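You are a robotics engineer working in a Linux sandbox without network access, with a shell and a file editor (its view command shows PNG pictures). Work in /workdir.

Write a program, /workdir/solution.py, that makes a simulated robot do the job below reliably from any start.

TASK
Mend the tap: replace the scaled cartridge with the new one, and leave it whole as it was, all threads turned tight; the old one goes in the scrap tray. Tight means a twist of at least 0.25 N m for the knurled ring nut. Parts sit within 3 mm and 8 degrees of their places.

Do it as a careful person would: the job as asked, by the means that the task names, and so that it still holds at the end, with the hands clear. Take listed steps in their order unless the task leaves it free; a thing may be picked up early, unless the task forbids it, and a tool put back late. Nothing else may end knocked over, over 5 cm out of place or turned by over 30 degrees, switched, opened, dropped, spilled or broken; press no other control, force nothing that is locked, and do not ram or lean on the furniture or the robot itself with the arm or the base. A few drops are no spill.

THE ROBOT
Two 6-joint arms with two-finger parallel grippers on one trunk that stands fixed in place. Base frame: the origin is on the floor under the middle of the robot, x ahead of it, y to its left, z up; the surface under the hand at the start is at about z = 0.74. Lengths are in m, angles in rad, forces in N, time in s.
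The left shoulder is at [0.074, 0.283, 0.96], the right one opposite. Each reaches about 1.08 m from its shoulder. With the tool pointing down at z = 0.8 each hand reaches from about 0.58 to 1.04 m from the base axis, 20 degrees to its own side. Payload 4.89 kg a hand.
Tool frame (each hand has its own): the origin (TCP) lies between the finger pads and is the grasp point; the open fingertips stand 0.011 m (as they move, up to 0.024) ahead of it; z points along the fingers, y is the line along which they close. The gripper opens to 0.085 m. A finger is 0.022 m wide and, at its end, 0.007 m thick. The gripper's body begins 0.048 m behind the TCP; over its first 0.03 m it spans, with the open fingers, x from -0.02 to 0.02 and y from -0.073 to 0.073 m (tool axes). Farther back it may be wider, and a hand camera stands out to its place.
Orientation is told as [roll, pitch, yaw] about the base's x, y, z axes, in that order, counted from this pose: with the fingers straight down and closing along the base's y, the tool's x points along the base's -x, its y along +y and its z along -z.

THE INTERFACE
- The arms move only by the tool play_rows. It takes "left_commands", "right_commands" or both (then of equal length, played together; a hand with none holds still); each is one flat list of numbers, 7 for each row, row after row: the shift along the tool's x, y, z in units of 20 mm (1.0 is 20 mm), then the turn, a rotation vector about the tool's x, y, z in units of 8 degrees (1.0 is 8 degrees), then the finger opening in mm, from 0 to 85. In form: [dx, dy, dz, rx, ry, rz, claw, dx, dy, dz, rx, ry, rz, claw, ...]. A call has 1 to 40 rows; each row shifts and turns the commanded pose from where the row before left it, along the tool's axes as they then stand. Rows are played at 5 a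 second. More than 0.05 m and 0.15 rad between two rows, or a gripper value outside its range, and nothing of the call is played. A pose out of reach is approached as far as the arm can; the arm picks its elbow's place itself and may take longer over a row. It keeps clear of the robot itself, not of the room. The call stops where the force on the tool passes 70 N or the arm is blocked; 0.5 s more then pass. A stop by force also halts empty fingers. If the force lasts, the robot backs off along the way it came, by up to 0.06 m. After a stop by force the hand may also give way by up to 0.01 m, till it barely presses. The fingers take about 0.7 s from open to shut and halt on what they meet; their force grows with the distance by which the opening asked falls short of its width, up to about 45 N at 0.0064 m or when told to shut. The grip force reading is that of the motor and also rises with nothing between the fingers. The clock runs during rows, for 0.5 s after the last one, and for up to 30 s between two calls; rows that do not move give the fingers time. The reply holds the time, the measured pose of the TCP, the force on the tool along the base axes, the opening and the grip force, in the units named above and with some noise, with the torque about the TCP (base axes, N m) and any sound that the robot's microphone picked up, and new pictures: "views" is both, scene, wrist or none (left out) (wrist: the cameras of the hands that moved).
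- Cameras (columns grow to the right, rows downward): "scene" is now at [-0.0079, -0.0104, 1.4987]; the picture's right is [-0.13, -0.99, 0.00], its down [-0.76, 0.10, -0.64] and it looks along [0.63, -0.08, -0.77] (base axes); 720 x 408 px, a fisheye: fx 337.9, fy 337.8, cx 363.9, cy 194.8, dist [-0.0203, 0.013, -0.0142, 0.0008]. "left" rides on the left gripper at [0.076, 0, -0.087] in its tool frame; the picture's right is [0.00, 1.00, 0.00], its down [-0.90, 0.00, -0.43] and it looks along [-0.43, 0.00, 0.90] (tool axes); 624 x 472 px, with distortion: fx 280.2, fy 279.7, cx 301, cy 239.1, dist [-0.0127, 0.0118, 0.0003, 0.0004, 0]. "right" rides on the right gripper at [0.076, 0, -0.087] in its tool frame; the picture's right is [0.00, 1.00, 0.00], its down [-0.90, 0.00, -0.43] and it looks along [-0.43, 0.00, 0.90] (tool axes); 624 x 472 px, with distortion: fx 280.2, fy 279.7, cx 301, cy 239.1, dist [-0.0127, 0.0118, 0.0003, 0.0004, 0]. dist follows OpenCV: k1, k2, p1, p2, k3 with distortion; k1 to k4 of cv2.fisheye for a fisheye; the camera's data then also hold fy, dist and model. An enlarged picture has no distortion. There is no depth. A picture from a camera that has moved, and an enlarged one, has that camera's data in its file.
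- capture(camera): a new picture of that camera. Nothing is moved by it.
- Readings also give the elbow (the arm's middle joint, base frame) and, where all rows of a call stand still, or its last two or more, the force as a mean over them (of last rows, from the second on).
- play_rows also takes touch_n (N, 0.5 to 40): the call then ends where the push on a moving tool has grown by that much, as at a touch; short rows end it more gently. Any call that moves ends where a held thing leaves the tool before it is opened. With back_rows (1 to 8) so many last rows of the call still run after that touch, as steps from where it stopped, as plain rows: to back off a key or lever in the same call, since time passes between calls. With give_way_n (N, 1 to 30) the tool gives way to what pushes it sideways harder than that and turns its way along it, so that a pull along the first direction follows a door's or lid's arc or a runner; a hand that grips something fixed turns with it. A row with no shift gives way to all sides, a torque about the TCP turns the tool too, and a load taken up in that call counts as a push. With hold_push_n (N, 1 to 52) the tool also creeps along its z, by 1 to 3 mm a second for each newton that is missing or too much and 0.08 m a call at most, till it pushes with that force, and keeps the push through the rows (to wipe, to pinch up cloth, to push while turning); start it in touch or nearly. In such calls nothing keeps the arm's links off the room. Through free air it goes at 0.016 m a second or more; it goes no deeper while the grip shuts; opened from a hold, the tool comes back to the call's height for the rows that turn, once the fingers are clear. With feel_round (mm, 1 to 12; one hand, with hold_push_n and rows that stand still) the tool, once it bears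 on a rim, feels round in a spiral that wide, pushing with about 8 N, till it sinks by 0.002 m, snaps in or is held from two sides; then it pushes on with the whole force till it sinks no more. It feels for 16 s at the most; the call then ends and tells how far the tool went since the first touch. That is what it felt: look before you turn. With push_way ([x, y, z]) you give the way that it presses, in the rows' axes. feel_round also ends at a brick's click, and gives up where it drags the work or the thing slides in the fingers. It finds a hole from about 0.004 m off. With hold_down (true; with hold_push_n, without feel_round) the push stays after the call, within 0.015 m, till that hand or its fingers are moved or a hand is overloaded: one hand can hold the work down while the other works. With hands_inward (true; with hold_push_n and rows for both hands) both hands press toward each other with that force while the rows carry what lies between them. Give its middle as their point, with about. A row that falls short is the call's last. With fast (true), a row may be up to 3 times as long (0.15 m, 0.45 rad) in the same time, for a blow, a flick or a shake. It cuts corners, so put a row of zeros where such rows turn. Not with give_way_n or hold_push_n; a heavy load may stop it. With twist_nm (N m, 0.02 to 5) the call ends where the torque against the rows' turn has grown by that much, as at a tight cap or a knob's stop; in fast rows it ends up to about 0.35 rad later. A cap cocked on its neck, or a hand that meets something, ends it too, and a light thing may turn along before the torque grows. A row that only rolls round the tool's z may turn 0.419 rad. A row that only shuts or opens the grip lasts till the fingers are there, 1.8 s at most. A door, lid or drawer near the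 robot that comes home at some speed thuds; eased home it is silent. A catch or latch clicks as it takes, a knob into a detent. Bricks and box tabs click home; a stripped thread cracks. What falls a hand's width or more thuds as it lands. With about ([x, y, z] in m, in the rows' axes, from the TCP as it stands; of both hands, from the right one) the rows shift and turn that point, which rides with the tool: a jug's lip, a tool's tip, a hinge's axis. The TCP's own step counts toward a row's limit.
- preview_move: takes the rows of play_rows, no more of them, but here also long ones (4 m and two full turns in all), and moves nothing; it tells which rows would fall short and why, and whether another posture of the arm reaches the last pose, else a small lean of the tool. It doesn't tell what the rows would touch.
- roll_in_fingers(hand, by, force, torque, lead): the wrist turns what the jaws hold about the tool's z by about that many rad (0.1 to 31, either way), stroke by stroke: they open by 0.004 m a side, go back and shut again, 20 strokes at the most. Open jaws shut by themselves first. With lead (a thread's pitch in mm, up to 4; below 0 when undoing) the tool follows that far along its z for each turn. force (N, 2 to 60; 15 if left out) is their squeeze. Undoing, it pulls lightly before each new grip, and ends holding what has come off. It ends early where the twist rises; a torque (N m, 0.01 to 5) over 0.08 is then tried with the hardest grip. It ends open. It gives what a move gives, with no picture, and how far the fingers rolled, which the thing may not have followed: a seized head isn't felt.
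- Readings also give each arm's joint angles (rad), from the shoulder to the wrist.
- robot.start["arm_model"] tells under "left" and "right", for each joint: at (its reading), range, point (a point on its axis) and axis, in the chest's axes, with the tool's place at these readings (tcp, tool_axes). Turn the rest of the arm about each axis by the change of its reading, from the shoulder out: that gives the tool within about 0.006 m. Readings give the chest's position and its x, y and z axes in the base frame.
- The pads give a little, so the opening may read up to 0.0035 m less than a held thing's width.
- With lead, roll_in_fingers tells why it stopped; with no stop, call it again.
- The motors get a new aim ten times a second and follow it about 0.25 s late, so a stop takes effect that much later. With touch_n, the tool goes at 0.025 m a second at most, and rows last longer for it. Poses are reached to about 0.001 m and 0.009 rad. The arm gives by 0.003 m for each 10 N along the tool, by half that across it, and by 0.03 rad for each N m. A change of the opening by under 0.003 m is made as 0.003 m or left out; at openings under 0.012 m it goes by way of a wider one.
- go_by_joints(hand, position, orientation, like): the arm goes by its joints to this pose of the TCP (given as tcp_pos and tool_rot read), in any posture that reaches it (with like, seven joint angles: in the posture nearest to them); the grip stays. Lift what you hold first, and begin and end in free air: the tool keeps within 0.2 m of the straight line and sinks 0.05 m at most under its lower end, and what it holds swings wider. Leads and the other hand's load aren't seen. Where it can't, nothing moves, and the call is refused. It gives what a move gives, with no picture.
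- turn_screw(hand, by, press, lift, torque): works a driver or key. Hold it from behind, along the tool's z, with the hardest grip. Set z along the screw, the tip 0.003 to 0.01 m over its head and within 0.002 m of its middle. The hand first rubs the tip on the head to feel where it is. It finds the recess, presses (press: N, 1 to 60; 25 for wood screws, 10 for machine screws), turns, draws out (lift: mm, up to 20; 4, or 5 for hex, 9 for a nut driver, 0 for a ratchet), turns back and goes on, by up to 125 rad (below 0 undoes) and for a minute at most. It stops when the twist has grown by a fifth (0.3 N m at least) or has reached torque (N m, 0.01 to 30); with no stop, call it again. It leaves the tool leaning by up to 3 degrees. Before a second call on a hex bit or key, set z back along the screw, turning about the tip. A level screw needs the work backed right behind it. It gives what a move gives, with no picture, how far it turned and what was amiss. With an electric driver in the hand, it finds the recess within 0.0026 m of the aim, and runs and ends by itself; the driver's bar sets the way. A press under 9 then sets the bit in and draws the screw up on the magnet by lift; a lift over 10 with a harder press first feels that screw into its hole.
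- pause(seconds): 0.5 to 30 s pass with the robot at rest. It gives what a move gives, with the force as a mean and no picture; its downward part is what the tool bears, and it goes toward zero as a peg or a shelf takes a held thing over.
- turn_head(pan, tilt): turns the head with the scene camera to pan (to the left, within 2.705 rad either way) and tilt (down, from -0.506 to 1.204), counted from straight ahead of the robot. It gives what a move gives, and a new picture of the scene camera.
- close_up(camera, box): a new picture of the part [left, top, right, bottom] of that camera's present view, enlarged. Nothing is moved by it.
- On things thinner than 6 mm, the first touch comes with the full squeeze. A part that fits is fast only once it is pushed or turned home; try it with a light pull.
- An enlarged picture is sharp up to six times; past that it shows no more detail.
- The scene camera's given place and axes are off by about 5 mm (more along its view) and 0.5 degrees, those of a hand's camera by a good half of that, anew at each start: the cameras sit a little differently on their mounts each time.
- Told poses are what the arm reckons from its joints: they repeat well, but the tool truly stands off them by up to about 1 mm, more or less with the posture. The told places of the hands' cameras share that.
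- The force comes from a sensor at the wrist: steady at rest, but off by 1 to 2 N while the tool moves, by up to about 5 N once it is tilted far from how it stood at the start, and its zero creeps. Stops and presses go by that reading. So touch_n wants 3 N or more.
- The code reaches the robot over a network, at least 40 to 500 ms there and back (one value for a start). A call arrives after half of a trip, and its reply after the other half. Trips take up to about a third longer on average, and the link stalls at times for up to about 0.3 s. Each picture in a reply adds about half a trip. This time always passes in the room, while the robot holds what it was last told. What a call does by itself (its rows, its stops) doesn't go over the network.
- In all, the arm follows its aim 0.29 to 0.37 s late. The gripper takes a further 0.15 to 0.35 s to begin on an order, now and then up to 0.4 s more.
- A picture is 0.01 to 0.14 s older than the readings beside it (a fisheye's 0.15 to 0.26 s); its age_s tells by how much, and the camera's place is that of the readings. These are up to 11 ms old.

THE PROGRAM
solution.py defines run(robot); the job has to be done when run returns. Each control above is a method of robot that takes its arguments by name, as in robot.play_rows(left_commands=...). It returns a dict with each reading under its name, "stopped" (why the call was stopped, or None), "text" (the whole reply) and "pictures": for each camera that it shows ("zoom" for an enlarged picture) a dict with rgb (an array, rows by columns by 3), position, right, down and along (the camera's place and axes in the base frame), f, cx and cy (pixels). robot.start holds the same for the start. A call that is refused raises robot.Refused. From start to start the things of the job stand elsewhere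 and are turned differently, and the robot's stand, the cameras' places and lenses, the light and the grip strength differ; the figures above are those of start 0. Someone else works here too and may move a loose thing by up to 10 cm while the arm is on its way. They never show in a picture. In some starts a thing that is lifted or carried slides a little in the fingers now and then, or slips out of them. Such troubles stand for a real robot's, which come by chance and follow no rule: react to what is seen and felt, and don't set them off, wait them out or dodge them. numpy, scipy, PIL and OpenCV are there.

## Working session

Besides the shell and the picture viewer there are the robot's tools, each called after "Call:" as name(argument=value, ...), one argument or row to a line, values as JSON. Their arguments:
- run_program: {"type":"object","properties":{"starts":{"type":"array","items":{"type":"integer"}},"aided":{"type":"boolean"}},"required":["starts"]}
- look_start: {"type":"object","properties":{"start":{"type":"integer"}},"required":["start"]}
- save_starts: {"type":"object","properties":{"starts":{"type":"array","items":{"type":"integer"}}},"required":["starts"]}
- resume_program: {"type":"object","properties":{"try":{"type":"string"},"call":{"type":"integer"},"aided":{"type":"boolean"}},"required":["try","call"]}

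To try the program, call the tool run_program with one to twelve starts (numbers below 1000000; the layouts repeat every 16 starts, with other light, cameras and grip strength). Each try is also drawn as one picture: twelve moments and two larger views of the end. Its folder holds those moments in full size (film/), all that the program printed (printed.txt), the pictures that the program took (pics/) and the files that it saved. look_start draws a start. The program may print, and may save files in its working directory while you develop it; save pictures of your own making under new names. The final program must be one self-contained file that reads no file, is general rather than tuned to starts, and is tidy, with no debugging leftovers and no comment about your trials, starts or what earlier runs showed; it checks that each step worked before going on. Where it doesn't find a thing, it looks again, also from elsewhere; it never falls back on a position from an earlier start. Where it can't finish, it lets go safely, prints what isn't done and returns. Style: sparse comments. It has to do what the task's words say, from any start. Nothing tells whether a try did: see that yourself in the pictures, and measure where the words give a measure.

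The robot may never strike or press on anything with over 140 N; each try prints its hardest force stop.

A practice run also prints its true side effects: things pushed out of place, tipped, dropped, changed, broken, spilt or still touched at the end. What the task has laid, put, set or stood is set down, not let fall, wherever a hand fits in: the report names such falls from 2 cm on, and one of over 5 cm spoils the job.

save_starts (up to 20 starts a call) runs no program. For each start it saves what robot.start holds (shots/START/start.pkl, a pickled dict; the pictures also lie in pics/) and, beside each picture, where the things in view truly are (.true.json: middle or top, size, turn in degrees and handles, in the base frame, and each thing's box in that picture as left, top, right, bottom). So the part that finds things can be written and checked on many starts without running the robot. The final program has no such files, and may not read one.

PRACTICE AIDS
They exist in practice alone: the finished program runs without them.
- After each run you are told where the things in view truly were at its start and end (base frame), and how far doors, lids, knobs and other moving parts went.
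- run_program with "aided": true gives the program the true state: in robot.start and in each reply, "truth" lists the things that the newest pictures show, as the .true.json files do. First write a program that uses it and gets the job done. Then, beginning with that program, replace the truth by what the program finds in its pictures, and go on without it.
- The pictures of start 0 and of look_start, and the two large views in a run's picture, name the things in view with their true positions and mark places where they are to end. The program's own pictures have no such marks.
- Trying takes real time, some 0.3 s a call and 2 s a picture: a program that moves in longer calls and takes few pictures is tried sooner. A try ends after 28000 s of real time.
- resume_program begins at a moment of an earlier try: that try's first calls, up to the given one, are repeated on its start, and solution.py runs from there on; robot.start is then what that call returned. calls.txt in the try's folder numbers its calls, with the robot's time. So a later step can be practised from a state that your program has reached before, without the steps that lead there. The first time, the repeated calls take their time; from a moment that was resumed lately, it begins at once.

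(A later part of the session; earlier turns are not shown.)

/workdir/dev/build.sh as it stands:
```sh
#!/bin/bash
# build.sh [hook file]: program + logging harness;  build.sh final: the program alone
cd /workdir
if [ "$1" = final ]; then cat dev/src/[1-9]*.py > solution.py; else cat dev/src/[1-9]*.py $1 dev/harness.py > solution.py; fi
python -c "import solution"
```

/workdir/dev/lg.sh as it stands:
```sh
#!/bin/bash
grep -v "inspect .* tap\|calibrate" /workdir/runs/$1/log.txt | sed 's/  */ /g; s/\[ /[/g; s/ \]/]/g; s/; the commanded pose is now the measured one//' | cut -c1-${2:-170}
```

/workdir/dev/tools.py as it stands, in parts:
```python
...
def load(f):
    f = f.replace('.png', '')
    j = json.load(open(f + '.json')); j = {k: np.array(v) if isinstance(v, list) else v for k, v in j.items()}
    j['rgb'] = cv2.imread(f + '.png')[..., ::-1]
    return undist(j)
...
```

```bash
cd /workdir && dev/lg.sh 060_start95 150 | grep -B10 -A10 "no hand"; dev/lg.sh 060_start83 150 | grep -B8 -A8 "missed"; grep -h "hold_down" runs/060_start9[01]/rows.txt | cut -c1-175 | head -20; grep -h tighten runs/060_*/log.txt | awk '{printf "%s/%s ", $5, $6}'
```

```text
[104 166s] press right z 0.7961 F 17.8
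[109 176s] press right z 0.7961 F 17.4
[114 186s] press right z 0.7961 F 17.3
[125 204s] check_load left 0.56 seen [-0.1 -0.3 -21.4] [0.1 -0.6 -0.] held [0. 0. -24.5] [0. 0. 0.] err [-1. -0.9 -1.2] yaw -0.2 tilt 0.0/0 
[128 211s] check_load left 0.61 seen [-0.5 -0. -22.3] [0. -0.6 0.] held [0. 0. -24.5] [0. 0. 0.] err [-0.3 -0.9 -1.7] yaw -0.4 tilt 0.2/0 
[130 216s] lower left -1.5 at [705.1 140.3 763.] 
[133 218s] glance left ring nut 0.62 err [0.2 -0.9 -0.] yaw -0.5 tilt 0.1/0 off [0.2 0.1 0.] 
[139 224s] == scrap old cartridge
[139 224s] choose_grip old cartridge right [824.7 33.8 890.] yaw 14 tilt 0 0.02 
[145 236s] measure_tap right err [0.7 0.4 0.] yaw 0.1 tilt 0.0/0 at [826.4 34.8] 14.1 
[145 236s] PRINT Setback: no hand can get at the old cartridge
[154 245s] == scrap old cartridge
[154 245s] choose_grip old cartridge left [826.4 34.8 890.] yaw 14 tilt 0 0.02 
[160 255s] measure_tap left err [-0.9 -0.3 0.] yaw 0.3 tilt 0.0/0 at [824.8 34.1] 14.3 
[160 255s] choose_grip old cartridge left [824.8 34.1 890.] yaw 14 tilt 0 0.02 
[169 274s] press right z 0.7962 F 14.9
[177 286s] check_load left 0.48 seen [-0.1 0.1 -51.] [0.3 0. -0.] held [0. 0. -50.] [0. 0. 0.] err [-0.3 -1.3 1.6] yaw 0.3 tilt 0.5/0 
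[180 290s] check_load left 0.51 seen [0.3 -0.2 -50.5] [0.4 -0.1 0.] held [0. 0. -50.] [0. 0. 0.] err [-0.1 -0.6 1.1] yaw 0.3 tilt 0.1/0 
[182 295s] lower left 1.4 at [680.6 69.9 790.7] 
[185 297s] glance left old cartridge 0.61 err [0.5 -1. -0.] yaw 0.5 tilt 0.1/0 off [1. -0.4 0.] 
[185 297s] choose_grip old cartridge right [680. 70. 789.3] yaw 22 tilt 0 0.02 
[327 675s] measure_tap right err [0. -0.3 0.] yaw -0.7 tilt 0.0/0 at [678.7 133.3] -21.7 
[333 682s] find scrap tray [703.9 -186.1] 75 
[333 682s] == fit lever
[333 682s] choose_grip lever left [770. 270. 763.2] yaw -22 tilt 0 0.02 
[337 696s] measure_tap left err [0.2 -0.3 0.] yaw -0.5 tilt 0.0/0 at [678.8 133.1] -21.5 
[337 696s] choose_grip lever left [770. 270. 763.2] yaw -22 tilt 0 0.02 
[342 709s] inspect left lever 0.45 err [-0.1 -0.6 -0.9] yaw -0.3 tilt 1.5/0 
[342 709s] choose_grip lever left [769.8 270.3 763.2] yaw -22 tilt 0 0.02 
[345 716s] PRINT Setback: the fingers missed the lever
[354 726s] find scrap tray [694.7 -183.7] 75 
[354 726s] == seek lever
[354 726s] likely_places lever [(0.9, 0.23), (0.83, 0.25), (0.77, 0.27), (0.85, 0.19), (0.96, 0.23), (0.66, 0.37), (0.68, 0.13), (0.73, 0.18), (0.67, 
[362 752s] look_for lever [895. 230.] 0.34 (0.34) err [0.6 0.6 -1.2] yaw 1.0 tilt 1.8/0 
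[362 752s] == fit lever
[362 752s] choose_grip lever left [852.9 248.1 762.7] yaw -21 tilt 2 0.02 
[362 752s] choose_grip lever left [852.9 248.1 762.7] yaw -21 tilt 2 0.02 
[366 762s] inspect left lever 0.41 err [0.4 -0.2 -1.1] yaw 0.4 tilt 1.5/0 
17 31.3 pick/hold_down left n=11 claw=0 [0.6752,0.0894,0.8499] [0.0,-0.609,-1.18] [-0.4,-0.2,1.2] [0.07,-0.03,0.06] 0.0 46.1 other [0.2, 0.8, 1.4] None
18 32.3 pick/hold_down left n=1 claw=0 [0.6753,0.0896,0.8488] [0.0,-0.611,-1.18] [-0.4,-0.1,0.7] [0.02,-0.03,0.05] 0.0 46.2 other [0.0, 0.8, 1.9] None
19 35.5 pick/hold_down left n=12 claw=0 [0.6881,0.0582,0.7994] [0.0,-0.611,-1.18] [-0.5,0.1,1.0] [0.0,-0.05,0.07] 0.0 45.6 other [-0.2, 1.1, 1.6] None
20 37.3 pick/hold_down left n=12 claw=0 [0.6881,0.0583,0.7963] [0.002,-0.611,-1.18] [-0.2,-0.5,1.1] [-0.01,-0.09,0.08] 0.0 47.1 other [-0.1, 1.1, 1.4] stopped in row 6 (left h
21 38.7 hold_down/press left n=3 claw=0 [0.688,0.0584,0.7963] [0.004,-0.616,-1.181] [-3.7,-0.1,15.1] [-0.05,0.02,0.09] 0.0 47.6 other [1.6, 1.6, 0.9] None
50 91.7 pick/hold_down left n=13 claw=0 [0.7,0.1084,0.8393] [-0.784,-0.002,0.119] [0.0,0.4,1.0] [-0.01,-0.01,0.05] 0.0 36.8 other [1.3, -0.9, 1.5] None
51 95.1 pick/hold_down left n=13 claw=0 [0.7053,0.0667,0.7969] [-0.784,-0.004,0.119] [-0.5,0.1,1.3] [0.08,-0.06,0.09] 0.0 37.4 other [1.3, -1.1, 1.6] None
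52 97.1 pick/hold_down left n=12 claw=0 [0.7053,0.0661,0.7905] [-0.785,-0.002,0.119] [-0.1,-0.3,1.8] [0.03,-0.04,0.07] 0.0 37.2 other [1.0, 0.0, 1.0] stopped in row 7 (left ha
53 98.6 hold_down/press left n=3 claw=0 [0.7052,0.0663,0.7904] [-0.792,-0.002,0.119] [-3.5,-0.2,17.0] [-0.07,0.13,0.08] 0.0 36.7 other [2.5, 0.9, 0.5] None
85 155.1 pick/hold_down left n=13 claw=0 [0.7005,0.1083,0.8389] [-0.787,0.002,0.122] [-0.7,0.5,0.8] [-0.03,-0.08,0.09] 0.0 45.3 other [-1.8, 1.9, 1.4] None
86 156.1 pick/hold_down left n=1 claw=0 [0.7015,0.1086,0.8389] [-0.787,0.0,0.122] [-0.6,0.3,0.6] [-0.02,-0.09,0.09] 0.0 45.6 other [-1.0, -1.3, 0.7] None
87 159.3 pick/hold_down left n=12 claw=0 [0.7063,0.0668,0.7966] [-0.787,0.0,0.122] [-1.2,0.4,1.2] [0.04,-0.13,0.15] 0.0 45.8 other [-0.6, -1.3, 1.7] None
88 161.4 pick/hold_down left n=12 claw=0 [0.7064,0.067,0.7906] [-0.789,0.0,0.122] [-0.4,0.1,2.4] [0.09,0.0,0.03] 0.0 45.5 other [-0.8, -0.4, 1.6] stopped in row 7 (left hand):
89 162.8 hold_down/press left n=3 claw=0 [0.7063,0.0671,0.7905] [-0.795,-0.002,0.12] [-1.7,-1.0,13.8] [-0.03,0.04,0.12] 0.0 45.8 other [2.5, -1.3, 0.3] None
90 163.8 hold_down/press left n=1 claw=0 [0.7063,0.0672,0.7905] [-0.796,-0.002,0.12] [-3.5,-0.6,19.1] [-0.02,0.09,0.01] 0.0 45.5 other [2.9, 2.6, -0.4] None
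141 264.9 pick/hold_down left n=11 claw=0 [0.702,0.0968,0.8492] [0.002,-0.606,-1.447] [-0.2,0.3,0.9] [-0.02,-0.01,0.04] 0.0 45.4 other [0.8, 0.2, 0.2] None
142 268.1 pick/hold_down left n=12 claw=0 [0.7058,0.0625,0.7993] [0.003,-0.606,-1.447] [-0.1,0.4,0.7] [-0.04,-0.01,0.02] 0.0 45.8 other [0.8, 0.1, 0.5] None
143 269.8 pick/hold_down left n=12 claw=0 [0.706,0.0627,0.7965] [0.002,-0.607,-1.447] [-0.1,-0.3,2.0] [-0.04,-0.06,0.06] 0.0 45.7 other [0.9, 0.3, 0.3] stopped in row 5 (left 
144 271.2 hold_down/press left n=3 claw=0 [0.7059,0.0628,0.7965] [0.003,-0.611,-1.447] [-3.5,0.4,14.0] [-0.05,0.06,0.1] 0.0 45.5 other [2.1, 0.0, 0.2] None
238 442.2 screw_on/hold_down left n=11 claw=0 [0.7031,0.0965,0.8492] [-0.005,-0.611,-1.447] [-0.1,0.3,1.0] [-0.01,-0.01,0.04] 0.0 44.6 other [0.8, 0.4, -0.9] None
True/0.83 True/0.91 True/0.68 True/0.79 True/0.86 True/0.91 True/0.65 True/0.97 True/0.83 
```

```bash
cd /workdir && dev/lg.sh 060_start94 150 | grep -A12 "== scrap"; ls runs/060_start94; for r in runs/05[2-9]_* runs/060_* runs/04[4-9]_* runs/05[01]_*; do [ -f $r/log.txt ] || continue; s=${r##*start}; t=$(grep -m1 "find scrap" $r/log.txt | sed 's/.*tray//'); l=$(grep -A30 "== scrap" $r/log.txt | sed '/== fit/,$d' | grep " lower " | sed 's/.*lower//' | tr '\n' ' '); [ -n "$t" ] && echo "$((s%16)) $t $l"; done | sed 's/  */ /g' | sort -n -u -k1,1
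```

```text
[135 228s] == scrap old cartridge
[135 228s] choose_grip old cartridge left [797. 17. 890.] yaw -47 tilt 0 0.02 
[141 240s] measure_tap left err [-0.2 -0.9 0.] yaw -0.1 tilt 0.0/0 at [797.1 16.] -47.1 
[141 240s] choose_grip old cartridge left [797.1 16. 890.] yaw -47 tilt 0 0.02 
[150 258s] press right z 0.7955 F 15.2
[158 270s] check_load left 0.54 seen [-0.1 -0.5 -50.3] [-0.1 0. -0.] held [0. 0. -50.] [0. 0. 0.] err [0.3 -0.6 0.9] yaw -0.3 tilt 0.2/0 
[160 273s] glance left scrap tray 0.47 err [-1.2 -0.9 26.4] yaw 90.4 tilt 0.2/0 off [-4.5 1.2 0.] 
[161 273s] check_load left 0.56 seen [-0.4 -0.4 -50.5] [-0.2 0.1 -0.] held [0. 0. -50.] [0. 0. 0.] err [0.3 -0.2 0.4] yaw -0.3 tilt 0.1/0 
[164 281s] lower left 1.4 at [721. -201.3 794.4] 
[167 284s] glance left old cartridge 0.52 err [-0.6 -0.9 -0.3] yaw -0.0 tilt 0.2/0 off [-0.2 -0.7 0.] 
[173 290s] == fit new cartridge
[173 290s] choose_grip new cartridge left [799.1 334.7 791.5] yaw 80 tilt 0 0.02 
[173 290s] choose_grip new cartridge left [799.1 334.7 791.5] yaw 80 tilt 0 0.02 
calls.txt
film
film.png
log.txt
pics
printed.txt
rows.txt
shots.pkl
snaps.pkl
solution.py
0 [ 666.9 -241.8] -84 
1 [ 778.2 -270.1] -67 
3 [ 693.9 -179.9] 75 left -0.2 at [ 693.4 -179.9 795.4] 
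4 [ 793. -240.4] -53 right -0.3 at [ 793.5 -240.6 793. ] 
5 [ 703.3 -169.3] -58 right 3.6 at [ 696.7 -155.7 772.9] 
6 [ 614.6 -253.3] -53 right 1.4 at [ 614.4 -253.6 794.5] 
7 [ 758. -221.8] 80 right 1.2 at [ 758.7 -221. 794.2] 
8 [714. -85.7] 81 left 0.4 at [713.7 -85.2 793.7] 
9 [ 689.7 -304.5] -66 right 0.4 at [ 689.1 -304.9 796. ] 
10 [ 631.1 -199.2] 87 right 0.8 at [ 630.9 -199.8 794. ] 
11 [ 699. -348.7] -84 right -2.7 at [ 699.4 -348.1 795.4] 
12 [ 770.8 -109.2] -89 left -0.8 at [ 768.8 -117.2 792.3] 
13 [ 788.9 -356.8] 85 right 0.1 at [ 794.1 -358.8 793.2] 
14 [ 735.6 -240.7] 77 left 1.6 at [ 713.1 -200.2 794.5] 
15 [ 930.7 -168.7] -57 left 1.4 at [680.6 69.9 790.7] right 0.4 at [ 930.4 -168.2 793.6] 
```

```bash
cd /workdir && python - <<'EOF'
import json, glob
for f in sorted(glob.glob('shots/14/**/*.true.json', recursive=True))[:3]:
    d = json.load(open(f))
    for t in (d if isinstance(d, list) else d.get('things', d)):
        if 'scrap' in str(t) or 'scaled' in str(t): print(f, t)
EOF
```

```text
shots/14/pics/000_left.true.json {'name': 'tap scrap', 'top': [0.734, -0.24, 0.744], 'size': [0.134, 0.114], 'yaw': 76.0}
shots/14/pics/000_left.true.json {'name': 'scrap tray', 'centre': [0.734, -0.24, 0.754], 'size': [0.14, 0.12, 0.028], 'yaw': 76.0, 'tilt': 0, 'foot_top_z': [0.74, 0.768], 'box': [-22, 201, 66, 271]}
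shots/14/pics/000_right.true.json {'name': 'tap scrap', 'top': [0.734, -0.24, 0.744], 'size': [0.134, 0.114], 'yaw': 76.0}
shots/14/pics/000_right.true.json {'name': 'scrap tray', 'centre': [0.734, -0.24, 0.754], 'size': [0.14, 0.12, 0.028], 'yaw': 76.0, 'tilt': 0, 'foot_top_z': [0.74, 0.768], 'box': [237, 233, 320, 303]}
shots/14/pics/000_scene.true.json {'name': 'tap scrap', 'top': [0.734, -0.24, 0.744], 'size': [0.134, 0.114], 'yaw': 76.0}
shots/14/pics/000_scene.true.json {'name': 'scrap tray', 'centre': [0.734, -0.24, 0.754], 'size': [0.14, 0.12, 0.028], 'yaw': 76.0, 'tilt': 0, 'foot_top_z': [0.74, 0.768], 'box': [317, 276, 364, 311]}
```

```bash
cd /workdir && dev/build.sh final && cp solution.py tmp/final_061.py && rm -rf tmp/src_061 && cp -r dev/src tmp/src_061 && wc -l solution.py && awk 'length > 120' solution.py; python -m pyflakes solution.py 2>&1 | head; grep -n "truth\|open(\|pickle\|print(" solution.py; grep -n "#" solution.py
```

```text
1449 solution.py
python3.13: No module named pyflakes
1411:                print(f'Setback: {setback}')
1445:            print(f"Not done: {step.__name__.replace('_', ' ')} the {part.name}")
25:# Geometry
164:# Each shape stands on its origin; x runs along the spout, the lever's arm or the cartridge's lug.
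202:# Pictures
367:# Arms. A hand's pose has its origin at the TCP, z toward the wrist and the camera on the side of -x.
405:        if reply.get('stopped'):  # a stop ends the push of both hands
474:            if stopped and 'left the tool' in stopped:  # also said of a thing that the fingertips only pressed on
539:# The bench: what stands where, and how the arms get about
546:CLUTTER = 0.13  # the height allowed for things of unknown shape
595:        self.history, self.step_start = [], 0  # all overviews, and the one that the present step began with
619:    # Getting about
680:    # Looking the table over
754:    # Looking closely
950:# The repair
952:THREAD = 0.002 / (2 * np.pi)  # the nut's travel for each radian
953:ENGAGED = 0.0065  # the length of thread that it runs on
955:BLADE = 0.0215  # the width of the lever's arm
956:LIGHT, FIRM = 0.005, 0.009  # by how much the fingers are told to close past a part's width
957:HOLD = 17  # N, with which the other hand holds the tap down
958:TIGHT = 0.45  # N m, with a margin over the 0.25 that are asked
963:    # Taking hold
1175:    # Putting down
1247:    # The steps
```

Call:
run_program(
  starts=[96,97,99,100,101,102,103,104],
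)

```text
start 96: the program ran to its end; ended at 682 s after 380 calls; force stops 0; side effects: none; picture: runs/061_start96/film.png
truly, at the start (base frame, m): mixer tap middle [0.794, 0.075, 0.802], turned 116.0 degrees; new cartridge middle [0.794, 0.323, 0.776], turned 74.0 degrees; chrome dome middle [0.773, 0.065, 0.871], turned 116.0 degrees; tap lever middle [0.802, 0.079, 0.906], turned 116.0 degrees; tap scrap top [0.671, -0.234, 0.744], turned 95.0 degrees; leaflet middle [0.511, 0.208, 0.873], turned 92.0 degrees; small teal t-shirt middle [0.497, -0.121, 0.777], its own corners (two of the hem, then the upper outer ends) [[0.427, -0.122, 0.742], [0.481, -0.123, 0.741], [0.524, -0.216, 0.741], [0.437, -0.04, 0.745]], the middle of its top edge [0.588, -0.128, 0.741], 20% lying open; white spares dish middle [0.793, 0.323, 0.746], turned 74.0 degrees; scrap tray middle [0.671, -0.234, 0.754], turned 95.0 degrees
truly, at the end (base frame, m): mixer tap middle [0.794, 0.075, 0.802], turned 116.0 degrees; new cartridge middle [0.775, 0.066, 0.872], turned 116.0 degrees; chrome dome middle [0.773, 0.065, 0.871], turned 116.0 degrees; tap lever middle [0.802, 0.079, 0.906], turned 116.0 degrees; scaled cartridge middle [0.67, -0.237, 0.776], turned 116.0 degrees; tap scrap top [0.671, -0.234, 0.744], turned 95.0 degrees

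start 97: the program ran to its end; ended at 636 s after 377 calls; force stops 0; side effects: none; picture: runs/061_start97/film.png
truly, at the start (base frame, m): mixer tap middle [0.858, 0.012, 0.802], turned 94.0 degrees; new cartridge middle [0.833, 0.237, 0.776], turned 80.0 degrees; chrome dome middle [0.835, 0.011, 0.871], turned 94.0 degrees; tap lever middle [0.866, 0.013, 0.906], turned 94.0 degrees; tap scrap top [0.781, -0.265, 0.744], turned 113.0 degrees; leaflet middle [0.501, 0.142, 0.873], turned 90.0 degrees; small teal t-shirt middle [0.547, -0.221, 0.777], its own corners (two of the hem, then the upper outer ends) [[0.477, -0.222, 0.742], [0.532, -0.223, 0.741], [0.574, -0.315, 0.741], [0.487, -0.14, 0.745]], the middle of its top edge [0.638, -0.228, 0.741], 20% lying open
truly, at the end (base frame, m): mixer tap middle [0.857, 0.013, 0.802], turned 94.0 degrees; new cartridge middle [0.836, 0.011, 0.872], turned 94.0 degrees; chrome dome middle [0.834, 0.011, 0.871], turned 94.0 degrees; tap lever middle [0.865, 0.013, 0.906], turned 94.0 degrees; scaled cartridge middle [0.78, -0.269, 0.776], turned 94.0 degrees; tap scrap top [0.781, -0.265, 0.744], turned 113.0 degrees

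start 99: the program ran to its end; ended at 800 s after 439 calls; force stops 0; side effects: none; picture: runs/061_start99/film.png
truly, at the start (base frame, m): mixer tap middle [0.7, 0.125, 0.802], turned 69.0 degrees; new cartridge middle [0.657, 0.359, 0.776], turned 70.0 degrees; chrome dome middle [0.679, 0.133, 0.871], turned 69.0 degrees; tap lever middle [0.708, 0.122, 0.906], turned 69.0 degrees; tap scrap top [0.692, -0.179, 0.744], turned 75.0 degrees; leaflet middle [0.406, 0.329, 0.873], turned 87.0 degrees; white spares dish middle [0.656, 0.36, 0.746], turned 70.0 degrees; scrap tray middle [0.692, -0.179, 0.754], turned 75.0 degrees
truly, at the end (base frame, m): mixer tap middle [0.7, 0.125, 0.802], turned 69.0 degrees; new cartridge middle [0.68, 0.133, 0.872], turned 67.0 degrees; chrome dome middle [0.679, 0.133, 0.871], turned 68.0 degrees; tap lever middle [0.708, 0.122, 0.906], turned 69.0 degrees; scaled cartridge middle [0.696, -0.178, 0.776], turned 69.0 degrees; tap scrap top [0.692, -0.179, 0.744], turned 75.0 degrees
Setback: the old cartridge slipped out of the fingers

start 100: the program ran to its end; ended at 652 s after 372 calls; force stops 0; side effects: none; picture: runs/061_start100/film.png
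truly, at the start (base frame, m): mixer tap middle [0.742, -0.009, 0.802], turned 80.0 degrees; new cartridge middle [0.842, 0.184, 0.776], turned 121.0 degrees; chrome dome middle [0.72, -0.005, 0.871], turned 80.0 degrees; tap lever middle [0.751, -0.011, 0.906], turned 80.0 degrees; tap scrap top [0.79, -0.235, 0.744], turned 128.0 degrees; leaflet middle [0.502, 0.308, 0.873], turned 86.0 degrees; small teal t-shirt middle [0.497, -0.121, 0.777], its own corners (two of the hem, then the upper outer ends) [[0.427, -0.122, 0.742], [0.481, -0.123, 0.741], [0.524, -0.216, 0.741], [0.437, -0.04, 0.745]], the middle of its top edge [0.588, -0.128, 0.741], 20% lying open
truly, at the end (base frame, m): mixer tap middle [0.742, -0.009, 0.802], turned 80.0 degrees; new cartridge middle [0.721, -0.005, 0.872], turned 79.0 degrees; chrome dome middle [0.72, -0.005, 0.871], turned 81.0 degrees; tap lever middle [0.751, -0.01, 0.906], turned 81.0 degrees; scaled cartridge middle [0.794, -0.237, 0.776], turned 80.0 degrees; tap scrap top [0.79, -0.235, 0.744], turned 128.0 degrees; leaflet middle [0.502, 0.308, 0.873], turned 86.0 degrees

start 101: the program ran to its end; ended at 729 s after 376 calls; force stops 0; side effects: none; picture: runs/061_start101/film.png
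truly, at the start (base frame, m): mixer tap middle [0.876, 0.11, 0.802], turned 33.0 degrees; new cartridge middle [0.783, 0.358, 0.776], turned 112.0 degrees; chrome dome middle [0.863, 0.129, 0.871], turned 33.0 degrees; tap lever middle [0.88, 0.102, 0.906], turned 33.0 degrees; tap scrap top [0.7, -0.171, 0.744], turned 121.0 degrees; small teal t-shirt middle [0.497, -0.071, 0.777], its own corners (two of the hem, then the upper outer ends) [[0.427, -0.072, 0.742], [0.481, -0.073, 0.741], [0.524, -0.166, 0.741], [0.437, 0.01, 0.745]], the middle of its top edge [0.588, -0.078, 0.741], 20% lying open; scrap tray middle [0.7, -0.171, 0.754], turned 121.0 degrees; leaflet middle [0.467, 0.282, 0.873], turned 87.0 degrees
truly, at the end (base frame, m): mixer tap middle [0.876, 0.11, 0.802], turned 33.0 degrees; new cartridge middle [0.864, 0.127, 0.872], turned 35.0 degrees; chrome dome middle [0.863, 0.129, 0.871], turned 33.0 degrees; tap lever middle [0.881, 0.103, 0.906], turned 34.0 degrees; scaled cartridge middle [0.701, -0.173, 0.776], turned 33.0 degrees; tap scrap top [0.7, -0.171, 0.744], turned 121.0 degrees

start 102: the program ran to its end; ended at 715 s after 395 calls; force stops 0; side effects: none; picture: runs/061_start102/film.png
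truly, at the start (base frame, m): mixer tap middle [0.698, -0.011, 0.802], turned 118.0 degrees; new cartridge middle [0.661, 0.223, 0.776], turned 72.0 degrees; chrome dome middle [0.678, -0.022, 0.871], turned 118.0 degrees; tap lever middle [0.706, -0.007, 0.906], turned 118.0 degrees; tap scrap top [0.615, -0.251, 0.744], turned 127.0 degrees; scrap tray middle [0.615, -0.251, 0.754], turned 127.0 degrees; leaflet middle [0.357, 0.107, 0.873], turned 99.0 degrees; small teal t-shirt middle [0.397, -0.221, 0.777], its own corners (two of the hem, then the upper outer ends) [[0.327, -0.222, 0.742], [0.382, -0.223, 0.741], [0.424, -0.315, 0.741], [0.337, -0.14, 0.745]], the middle of its top edge [0.488, -0.228, 0.741], 20% lying open; white spares dish middle [0.66, 0.224, 0.746], turned 72.0 degrees
truly, at the end (base frame, m): mixer tap middle [0.698, -0.011, 0.802], turned 118.0 degrees; new cartridge middle [0.679, -0.021, 0.872], turned 118.0 degrees; chrome dome middle [0.678, -0.022, 0.871], turned 118.0 degrees; tap lever middle [0.706, -0.007, 0.906], turned 118.0 degrees; scaled cartridge middle [0.616, -0.255, 0.776], turned 119.0 degrees; tap scrap top [0.615, -0.251, 0.744], turned 127.0 degrees

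start 103: the program ran to its end; ended at 930 s after 421 calls; force stops 0; side effects: none; picture: runs/061_start103/film.png
truly, at the start (base frame, m): mixer tap middle [0.839, 0.009, 0.802], turned 80.0 degrees; new cartridge middle [0.803, 0.233, 0.776], turned 61.0 degrees; chrome dome middle [0.816, 0.013, 0.871], turned 80.0 degrees; tap lever middle [0.847, 0.007, 0.906], turned 80.0 degrees; tap scrap top [0.754, -0.22, 0.744], turned 80.0 degrees; leaflet middle [0.547, 0.311, 0.873], turned 91.0 degrees; small teal t-shirt middle [0.547, -0.121, 0.777], its own corners (two of the hem, then the upper outer ends) [[0.477, -0.122, 0.742], [0.531, -0.123, 0.741], [0.574, -0.216, 0.741], [0.487, -0.04, 0.745]], the middle of its top edge [0.638, -0.128, 0.741], 20% lying open; scrap tray middle [0.754, -0.22, 0.754], turned 80.0 degrees
truly, at the end (base frame, m): mixer tap middle [0.839, 0.009, 0.802], turned 80.0 degrees; new cartridge middle [0.817, 0.012, 0.872], turned 79.0 degrees; chrome dome middle [0.816, 0.013, 0.871], turned 80.0 degrees; tap lever middle [0.847, 0.007, 0.906], turned 79.0 degrees; scaled cartridge middle [0.733, -0.183, 0.776], turned 19.0 degrees; tap scrap top [0.754, -0.22, 0.744], turned 80.0 degrees; leaflet middle [0.547, 0.311, 0.873], turned 91.0 degrees
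Setback: the ring nut is not where it was last seen

start 104: the program ran to its end; ended at 962 s after 495 calls; force stops 0; side effects: none; picture: runs/061_start104/film.png
truly, at the start (base frame, m): mixer tap middle [0.764, 0.147, 0.802], turned 61.0 degrees; new cartridge middle [0.769, 0.372, 0.776], turned 77.0 degrees; chrome dome middle [0.743, 0.158, 0.871], turned 61.0 degrees; tap lever middle [0.771, 0.142, 0.906], turned 61.0 degrees; tap scrap top [0.715, -0.088, 0.744], turned 82.0 degrees; leaflet middle [0.502, 0.291, 0.873], turned 94.0 degrees; small teal t-shirt middle [0.497, -0.071, 0.777], its own corners (two of the hem, then the upper outer ends) [[0.427, -0.072, 0.742], [0.482, -0.073, 0.741], [0.524, -0.165, 0.741], [0.437, 0.01, 0.745]], the middle of its top edge [0.588, -0.078, 0.741], 20% lying open; white spares dish middle [0.767, 0.372, 0.746], turned 77.0 degrees; scrap tray middle [0.715, -0.088, 0.754], turned 82.0 degrees
truly, at the end (base frame, m): mixer tap middle [0.763, 0.147, 0.802], turned 62.0 degrees; new cartridge middle [0.745, 0.158, 0.872], turned 58.0 degrees; chrome dome middle [0.743, 0.158, 0.871], turned 63.0 degrees; tap lever middle [0.771, 0.143, 0.906], turned 60.0 degrees; scaled cartridge middle [0.711, -0.08, 0.776], turned 61.0 degrees; tap scrap top [0.715, -0.088, 0.744], turned 82.0 degrees; leaflet middle [0.502, 0.291, 0.873], turned 94.0 degrees
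Setback: the old cartridge slipped out of the fingers
Setback: the old cartridge is not where it was last seen
```

Call:
run_program(
  starts=[105,106,107,108,109,110,111,7316],
)

```text
start 105: the program ran to its end; ended at 688 s after 385 calls; force stops 0; side effects: none; picture: runs/062_start105/film.png
truly, at the start (base frame, m): mixer tap middle [0.715, -0.007, 0.802], turned 81.0 degrees; new cartridge middle [0.703, 0.289, 0.776], turned 82.0 degrees; chrome dome middle [0.693, -0.004, 0.871], turned 81.0 degrees; tap lever middle [0.724, -0.009, 0.906], turned 81.0 degrees; tap scrap top [0.69, -0.302, 0.744], turned 114.0 degrees; scrap tray middle [0.69, -0.302, 0.754], turned 114.0 degrees; leaflet middle [0.422, 0.213, 0.873], turned 96.0 degrees; small teal t-shirt middle [0.447, -0.171, 0.777], its own corners (two of the hem, then the upper outer ends) [[0.377, -0.172, 0.742], [0.432, -0.173, 0.741], [0.474, -0.265, 0.741], [0.387, -0.09, 0.745]], the middle of its top edge [0.538, -0.178, 0.741], 20% lying open
truly, at the end (base frame, m): mixer tap middle [0.715, -0.007, 0.802], turned 81.0 degrees; new cartridge middle [0.695, -0.004, 0.872], turned 81.0 degrees; chrome dome middle [0.693, -0.004, 0.871], turned 71.0 degrees; tap lever middle [0.724, -0.008, 0.906], turned 82.0 degrees; scaled cartridge middle [0.692, -0.306, 0.776], turned 81.0 degrees; tap scrap top [0.69, -0.302, 0.744], turned 114.0 degrees
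Setback: the dome is not where it was last seen

start 106: the program ran to its end; ended at 765 s after 428 calls; force stops 0; side effects: none; picture: runs/062_start106/film.png
truly, at the start (base frame, m): mixer tap middle [0.736, 0.005, 0.802], turned 112.0 degrees; new cartridge middle [0.744, 0.201, 0.776], turned 82.0 degrees; chrome dome middle [0.714, -0.004, 0.871], turned 112.0 degrees; tap lever middle [0.744, 0.008, 0.906], turned 112.0 degrees; tap scrap top [0.628, -0.196, 0.744], turned 88.0 degrees; leaflet middle [0.428, 0.238, 0.873], turned 89.0 degrees; small teal t-shirt middle [0.447, -0.171, 0.777], its own corners (two of the hem, then the upper outer ends) [[0.377, -0.172, 0.742], [0.431, -0.173, 0.741], [0.474, -0.266, 0.741], [0.387, -0.09, 0.745]], the middle of its top edge [0.538, -0.178, 0.741], 20% lying open; scrap tray middle [0.628, -0.196, 0.754], turned 88.0 degrees
truly, at the end (base frame, m): mixer tap middle [0.734, 0.004, 0.802], turned 111.0 degrees; new cartridge middle [0.714, -0.004, 0.872], turned 111.0 degrees; chrome dome middle [0.713, -0.004, 0.871], turned 107.0 degrees; tap lever middle [0.742, 0.007, 0.906], turned 111.0 degrees; scaled cartridge middle [0.631, -0.198, 0.776], turned 147.0 degrees; tap scrap top [0.628, -0.196, 0.744], turned 88.0 degrees
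Setback: the lever slipped out of the fingers

start 107: the program ran to its end; ended at 744 s after 417 calls; force stops 0; side effects: none; picture: runs/062_start107/film.png
truly, at the start (base frame, m): mixer tap middle [0.764, -0.138, 0.802], turned 76.0 degrees; new cartridge middle [0.647, 0.188, 0.776], turned 99.0 degrees; chrome dome middle [0.742, -0.132, 0.871], turned 76.0 degrees; tap lever middle [0.773, -0.14, 0.906], turned 76.0 degrees; tap scrap top [0.699, -0.346, 0.744], turned 96.0 degrees; leaflet middle [0.417, 0.171, 0.873], turned 95.0 degrees; scrap tray middle [0.699, -0.346, 0.754], turned 96.0 degrees; white spares dish middle [0.645, 0.187, 0.746], turned 99.0 degrees; small teal t-shirt middle [0.397, -0.271, 0.777], its own corners (two of the hem, then the upper outer ends) [[0.327, -0.272, 0.742], [0.382, -0.273, 0.741], [0.424, -0.365, 0.741], [0.337, -0.19, 0.745]], the middle of its top edge [0.488, -0.278, 0.741], 20% lying open
truly, at the end (base frame, m): mixer tap middle [0.764, -0.138, 0.802], turned 75.0 degrees; new cartridge middle [0.744, -0.133, 0.872], turned 78.0 degrees; chrome dome middle [0.742, -0.132, 0.871], turned 75.0 degrees; tap lever middle [0.773, -0.139, 0.906], turned 76.0 degrees; scaled cartridge middle [0.699, -0.35, 0.776], turned 76.0 degrees; tap scrap top [0.699, -0.346, 0.744], turned 96.0 degrees
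Setback: the ring nut is not where it was last seen

start 108: the program ran to its end; ended at 634 s after 374 calls; force stops 0; side effects: none; picture: runs/062_start108/film.png
truly, at the start (base frame, m): mixer tap middle [0.762, 0.076, 0.802], turned 100.0 degrees; new cartridge middle [0.771, 0.295, 0.776], turned 85.0 degrees; chrome dome middle [0.74, 0.072, 0.871], turned 100.0 degrees; tap lever middle [0.771, 0.077, 0.906], turned 100.0 degrees; tap scrap top [0.769, -0.108, 0.744], turned 90.0 degrees; leaflet middle [0.491, 0.284, 0.873], turned 88.0 degrees; small teal t-shirt middle [0.497, -0.121, 0.777], its own corners (two of the hem, then the upper outer ends) [[0.427, -0.122, 0.742], [0.481, -0.123, 0.741], [0.524, -0.216, 0.741], [0.437, -0.04, 0.745]], the middle of its top edge [0.588, -0.128, 0.741], 20% lying open; scrap tray middle [0.769, -0.108, 0.754], turned 90.0 degrees
truly, at the end (base frame, m): mixer tap middle [0.762, 0.076, 0.802], turned 100.0 degrees; new cartridge middle [0.741, 0.072, 0.872], turned 101.0 degrees; chrome dome middle [0.74, 0.072, 0.871], turned 100.0 degrees; tap lever middle [0.771, 0.077, 0.906], turned 99.0 degrees; scaled cartridge middle [0.769, -0.112, 0.776], turned 100.0 degrees; tap scrap top [0.769, -0.108, 0.744], turned 90.0 degrees; leaflet middle [0.491, 0.284, 0.873], turned 88.0 degrees

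start 109: the program ran to its end; ended at 845 s after 383 calls; force stops 0; side effects: none; picture: runs/062_start109/film.png
truly, at the start (base frame, m): mixer tap middle [0.739, -0.109, 0.802], turned 103.0 degrees; new cartridge middle [0.762, 0.072, 0.776], turned 74.0 degrees; chrome dome middle [0.716, -0.114, 0.871], turned 103.0 degrees; tap lever middle [0.747, -0.107, 0.906], turned 103.0 degrees; tap scrap top [0.792, -0.358, 0.744], turned 85.0 degrees; leaflet middle [0.493, 0.193, 0.873], turned 96.0 degrees; small teal t-shirt middle [0.497, -0.221, 0.777], its own corners (two of the hem, then the upper outer ends) [[0.427, -0.222, 0.742], [0.481, -0.223, 0.741], [0.524, -0.316, 0.741], [0.437, -0.14, 0.745]], the middle of its top edge [0.588, -0.228, 0.741], 20% lying open
truly, at the end (base frame, m): mixer tap middle [0.739, -0.109, 0.802], turned 103.0 degrees; new cartridge middle [0.718, -0.114, 0.872], turned 102.0 degrees; chrome dome middle [0.716, -0.114, 0.871], turned 102.0 degrees; tap lever middle [0.747, -0.107, 0.906], turned 103.0 degrees; scaled cartridge middle [0.795, -0.363, 0.776], turned 103.0 degrees; tap scrap top [0.792, -0.358, 0.744], turned 85.0 degrees

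start 110: the program ran to its end; ended at 671 s after 386 calls; force stops 0; side effects: none; picture: runs/062_start110/film.png
truly, at the start (base frame, m): mixer tap middle [0.813, 0.0, 0.802], turned 43.0 degrees; new cartridge middle [0.797, 0.331, 0.776], turned 125.0 degrees; chrome dome middle [0.797, 0.017, 0.871], turned 43.0 degrees; tap lever middle [0.819, -0.006, 0.906], turned 43.0 degrees; tap scrap top [0.734, -0.24, 0.744], turned 76.0 degrees; leaflet middle [0.499, 0.242, 0.873], turned 88.0 degrees; white spares dish middle [0.796, 0.33, 0.746], turned 125.0 degrees; small teal t-shirt middle [0.497, -0.121, 0.777], its own corners (two of the hem, then the upper outer ends) [[0.427, -0.122, 0.742], [0.481, -0.123, 0.741], [0.524, -0.216, 0.741], [0.437, -0.04, 0.745]], the middle of its top edge [0.588, -0.128, 0.741], 20% lying open; scrap tray middle [0.734, -0.24, 0.754], turned 76.0 degrees
truly, at the end (base frame, m): mixer tap middle [0.813, 0.001, 0.802], turned 43.0 degrees; new cartridge middle [0.798, 0.016, 0.872], turned 43.0 degrees; chrome dome middle [0.797, 0.017, 0.871], turned 43.0 degrees; tap lever middle [0.818, -0.006, 0.906], turned 43.0 degrees; scaled cartridge middle [0.719, -0.203, 0.776], turned 43.0 degrees; tap scrap top [0.734, -0.24, 0.744], turned 76.0 degrees

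start 111: the program ran to its end; ended at 771 s after 443 calls; force stops 0; side effects: none; picture: runs/062_start111/film.png
truly, at the start (base frame, m): mixer tap middle [0.848, 0.041, 0.802], turned 104.0 degrees; new cartridge middle [0.8, 0.237, 0.776], turned 100.0 degrees; chrome dome middle [0.826, 0.035, 0.871], turned 104.0 degrees; tap lever middle [0.856, 0.043, 0.906], turned 104.0 degrees; tap scrap top [0.93, -0.165, 0.744], turned 124.0 degrees; leaflet middle [0.528, 0.211, 0.873], turned 79.0 degrees; small teal t-shirt middle [0.547, -0.171, 0.777], its own corners (two of the hem, then the upper outer ends) [[0.477, -0.172, 0.742], [0.532, -0.173, 0.741], [0.574, -0.265, 0.741], [0.487, -0.09, 0.745]], the middle of its top edge [0.638, -0.178, 0.741], 20% lying open
truly, at the end (base frame, m): mixer tap middle [0.848, 0.041, 0.802], turned 104.0 degrees; new cartridge middle [0.827, 0.036, 0.872], turned 103.0 degrees; chrome dome middle [0.825, 0.035, 0.871], turned 104.0 degrees; tap lever middle [0.856, 0.043, 0.906], turned 104.0 degrees; scaled cartridge middle [0.927, -0.168, 0.776], turned 102.0 degrees; tap scrap top [0.93, -0.165, 0.744], turned 124.0 degrees
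Setback: the old cartridge is not where it was last seen
Setback: the ring nut slipped out of the fingers

start 7316: the program ran to its end; ended at 800 s after 387 calls; force stops 0; side effects: none; picture: runs/062_start7316/film.png
truly, at the start (base frame, m): mixer tap middle [0.742, -0.009, 0.802], turned 80.0 degrees; new cartridge middle [0.842, 0.184, 0.776], turned 121.0 degrees; chrome dome middle [0.72, -0.005, 0.871], turned 80.0 degrees; tap lever middle [0.751, -0.011, 0.906], turned 80.0 degrees; tap scrap top [0.79, -0.235, 0.744], turned 128.0 degrees; leaflet middle [0.502, 0.308, 0.873], turned 86.0 degrees; small teal t-shirt middle [0.497, -0.121, 0.777], its own corners (two of the hem, then the upper outer ends) [[0.427, -0.122, 0.742], [0.481, -0.123, 0.741], [0.524, -0.216, 0.741], [0.437, -0.04, 0.745]], the middle of its top edge [0.588, -0.128, 0.741], 20% lying open
truly, at the end (base frame, m): mixer tap middle [0.742, -0.009, 0.802], turned 80.0 degrees; new cartridge middle [0.722, -0.006, 0.872], turned 80.0 degrees; chrome dome middle [0.72, -0.005, 0.871], turned 75.0 degrees; tap lever middle [0.751, -0.011, 0.906], turned 80.0 degrees; scaled cartridge middle [0.794, -0.238, 0.776], turned 87.0 degrees; tap scrap top [0.79, -0.235, 0.744], turned 128.0 degrees; leaflet middle [0.502, 0.308, 0.873], turned 86.0 degrees
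```

```bash
cd /workdir && cat dev/ends.py; ls -d runs/*_start{2,18,34,50,1010} 2>/dev/null; python dev/ends.py 062 105 106 107 108 109 110 111 7316; cp tmp/m.png tmp/m62.png; python dev/ends.py 061 96 97 99 100 101 102 103 104; cp tmp/m.png tmp/m61.png; cmp solution.py tmp/final_061.py && echo same
```

```text
import sys; sys.path.insert(0,'dev')
from k0 import *
ims=[]
for r in sys.argv[2:]:
    snaps,hist=pickle.load(open(f'/workdir/runs/{sys.argv[1]}_start{r}/snaps.pkl','rb'))
    im=cv2.imdecode(hist[-1][0][0],1)[120:560,60:660]; im=fit(im,460); cv2.putText(im,r,(5,25),0,.8,(255,255,0),2); ims.append(im)
while len(ims)%3: ims.append(ims[0]*0)
cv2.imwrite('tmp/m.png',np.vstack([np.hstack(ims[i:i+3]) for i in range(0,len(ims),3)])[...,::-1])
runs/018_start18
runs/053_start1010
sameTraceback (most recent call last):
  File "/workdir/dev/ends.py", line 5, in <module>
    snaps,hist=pickle.load(open(f'/workdir/runs/{sys.argv[1]}_start{r}/snaps.pkl','rb'))
                           ~~~~^^^^^^^^^^^^^^^^^^^^^^^^^^^^^^^^^^^^^^^^^^^^^^^^^^^^^^^^
FileNotFoundError: [Errno 2] No such file or directory: '/workdir/runs/062_start105/snaps.pkl'
Traceback (most recent call last):
  File "/workdir/dev/ends.py", line 5, in <module>
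    snaps,hist=pickle.load(open(f'/workdir/runs/{sys.argv[1]}_start{r}/snaps.pkl','rb'))
                           ~~~~^^^^^^^^^^^^^^^^^^^^^^^^^^^^^^^^^^^^^^^^^^^^^^^^^^^^^^^^
FileNotFoundError: [Errno 2] No such file or directory: '/workdir/runs/061_start96/snaps.pkl'
```

View /workdir/tmp/m62.png

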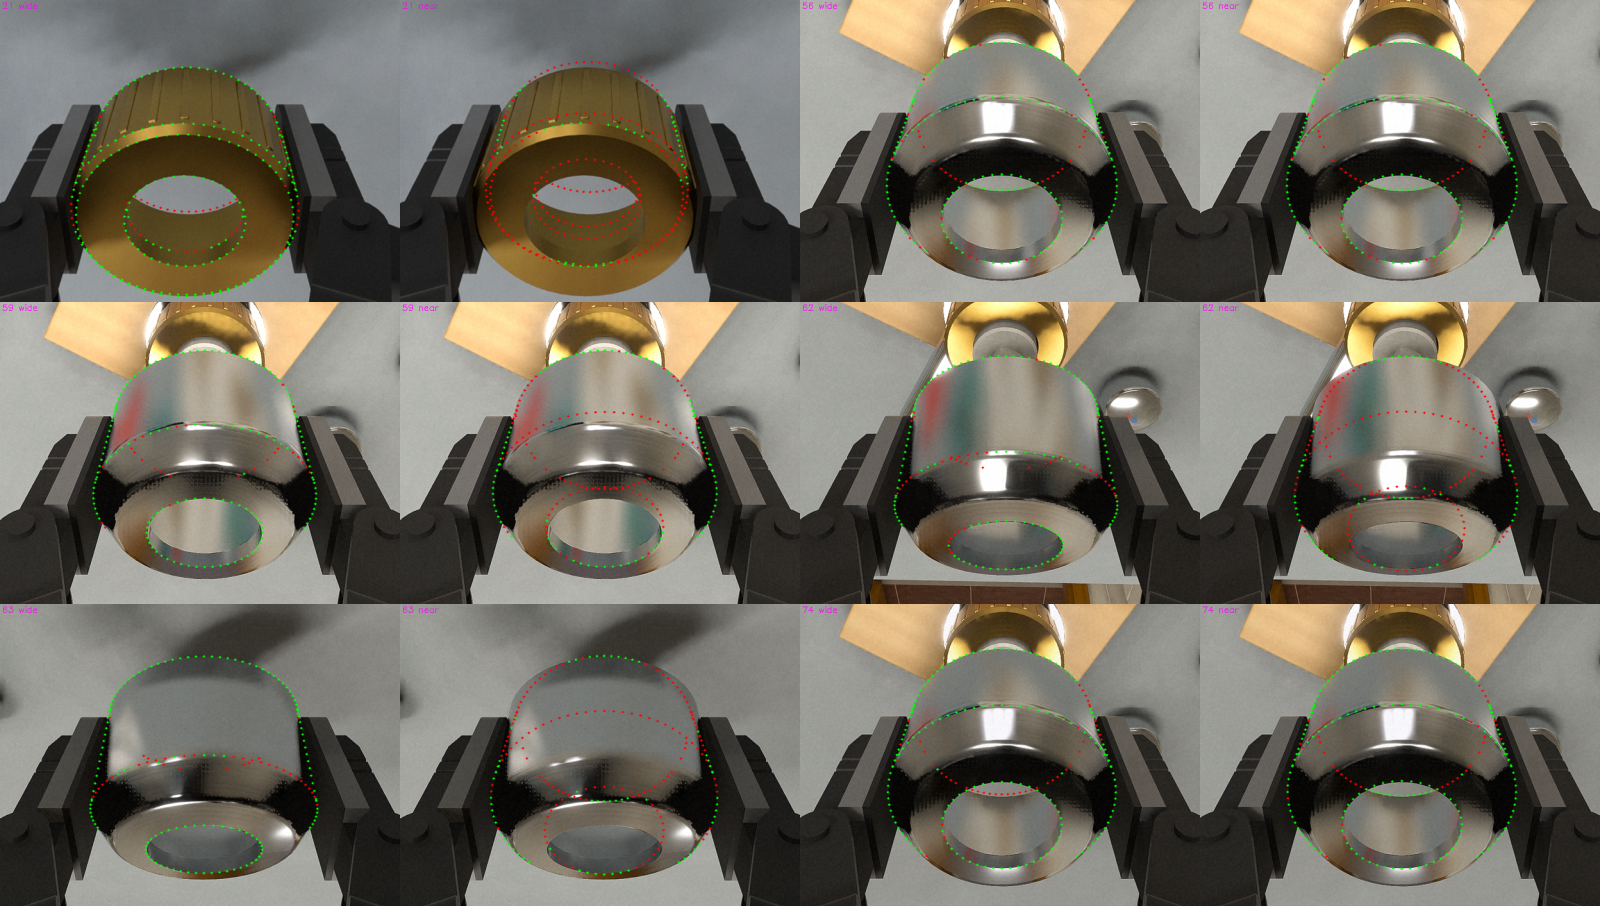

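View /workdir/tmp/m61.png

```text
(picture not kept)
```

```bash
cd /workdir && ls runs/062_start106/pics | tail -12; python - <<'EOF'
import cv2, glob, numpy as np
ims=[]
for r in sorted(glob.glob('runs/06[12]_start*'), key=lambda r:int(r.split('start')[1])):
    ps=sorted([p for p in glob.glob(r+'/pics/*') if p.endswith(('.png','.jpg'))], key=lambda p:int(p.split('/')[-1].split('_')[0]))
    a=cv2.imread(ps[-3]); b=cv2.imread(ps[-4])
    h,w=a.shape[:2]; a=cv2.resize(a[int(.18*h):int(.8*h), int(.05*w):int(.95*w)], (340,190), interpolation=cv2.INTER_AREA); b=cv2.resize(b,(160,190), interpolation=cv2.INTER_AREA)
    im=np.hstack([a,b]); cv2.putText(im,r.split('start')[1],(5,22),0,.7,(0,255,255),2); ims.append(im)
cv2.imwrite('tmp/ends.png', np.vstack([np.hstack(ims[i:i+4]) for i in range(0,16,4)]))
EOF
```

```text
450_zoom.json
450_zoom.png
470_zoom.json
470_zoom.png
472_zoom.json
472_zoom.png
476_zoom.json
476_zoom.png
477_zoom.json
477_zoom.png
478_zoom.json
478_zoom.png
```

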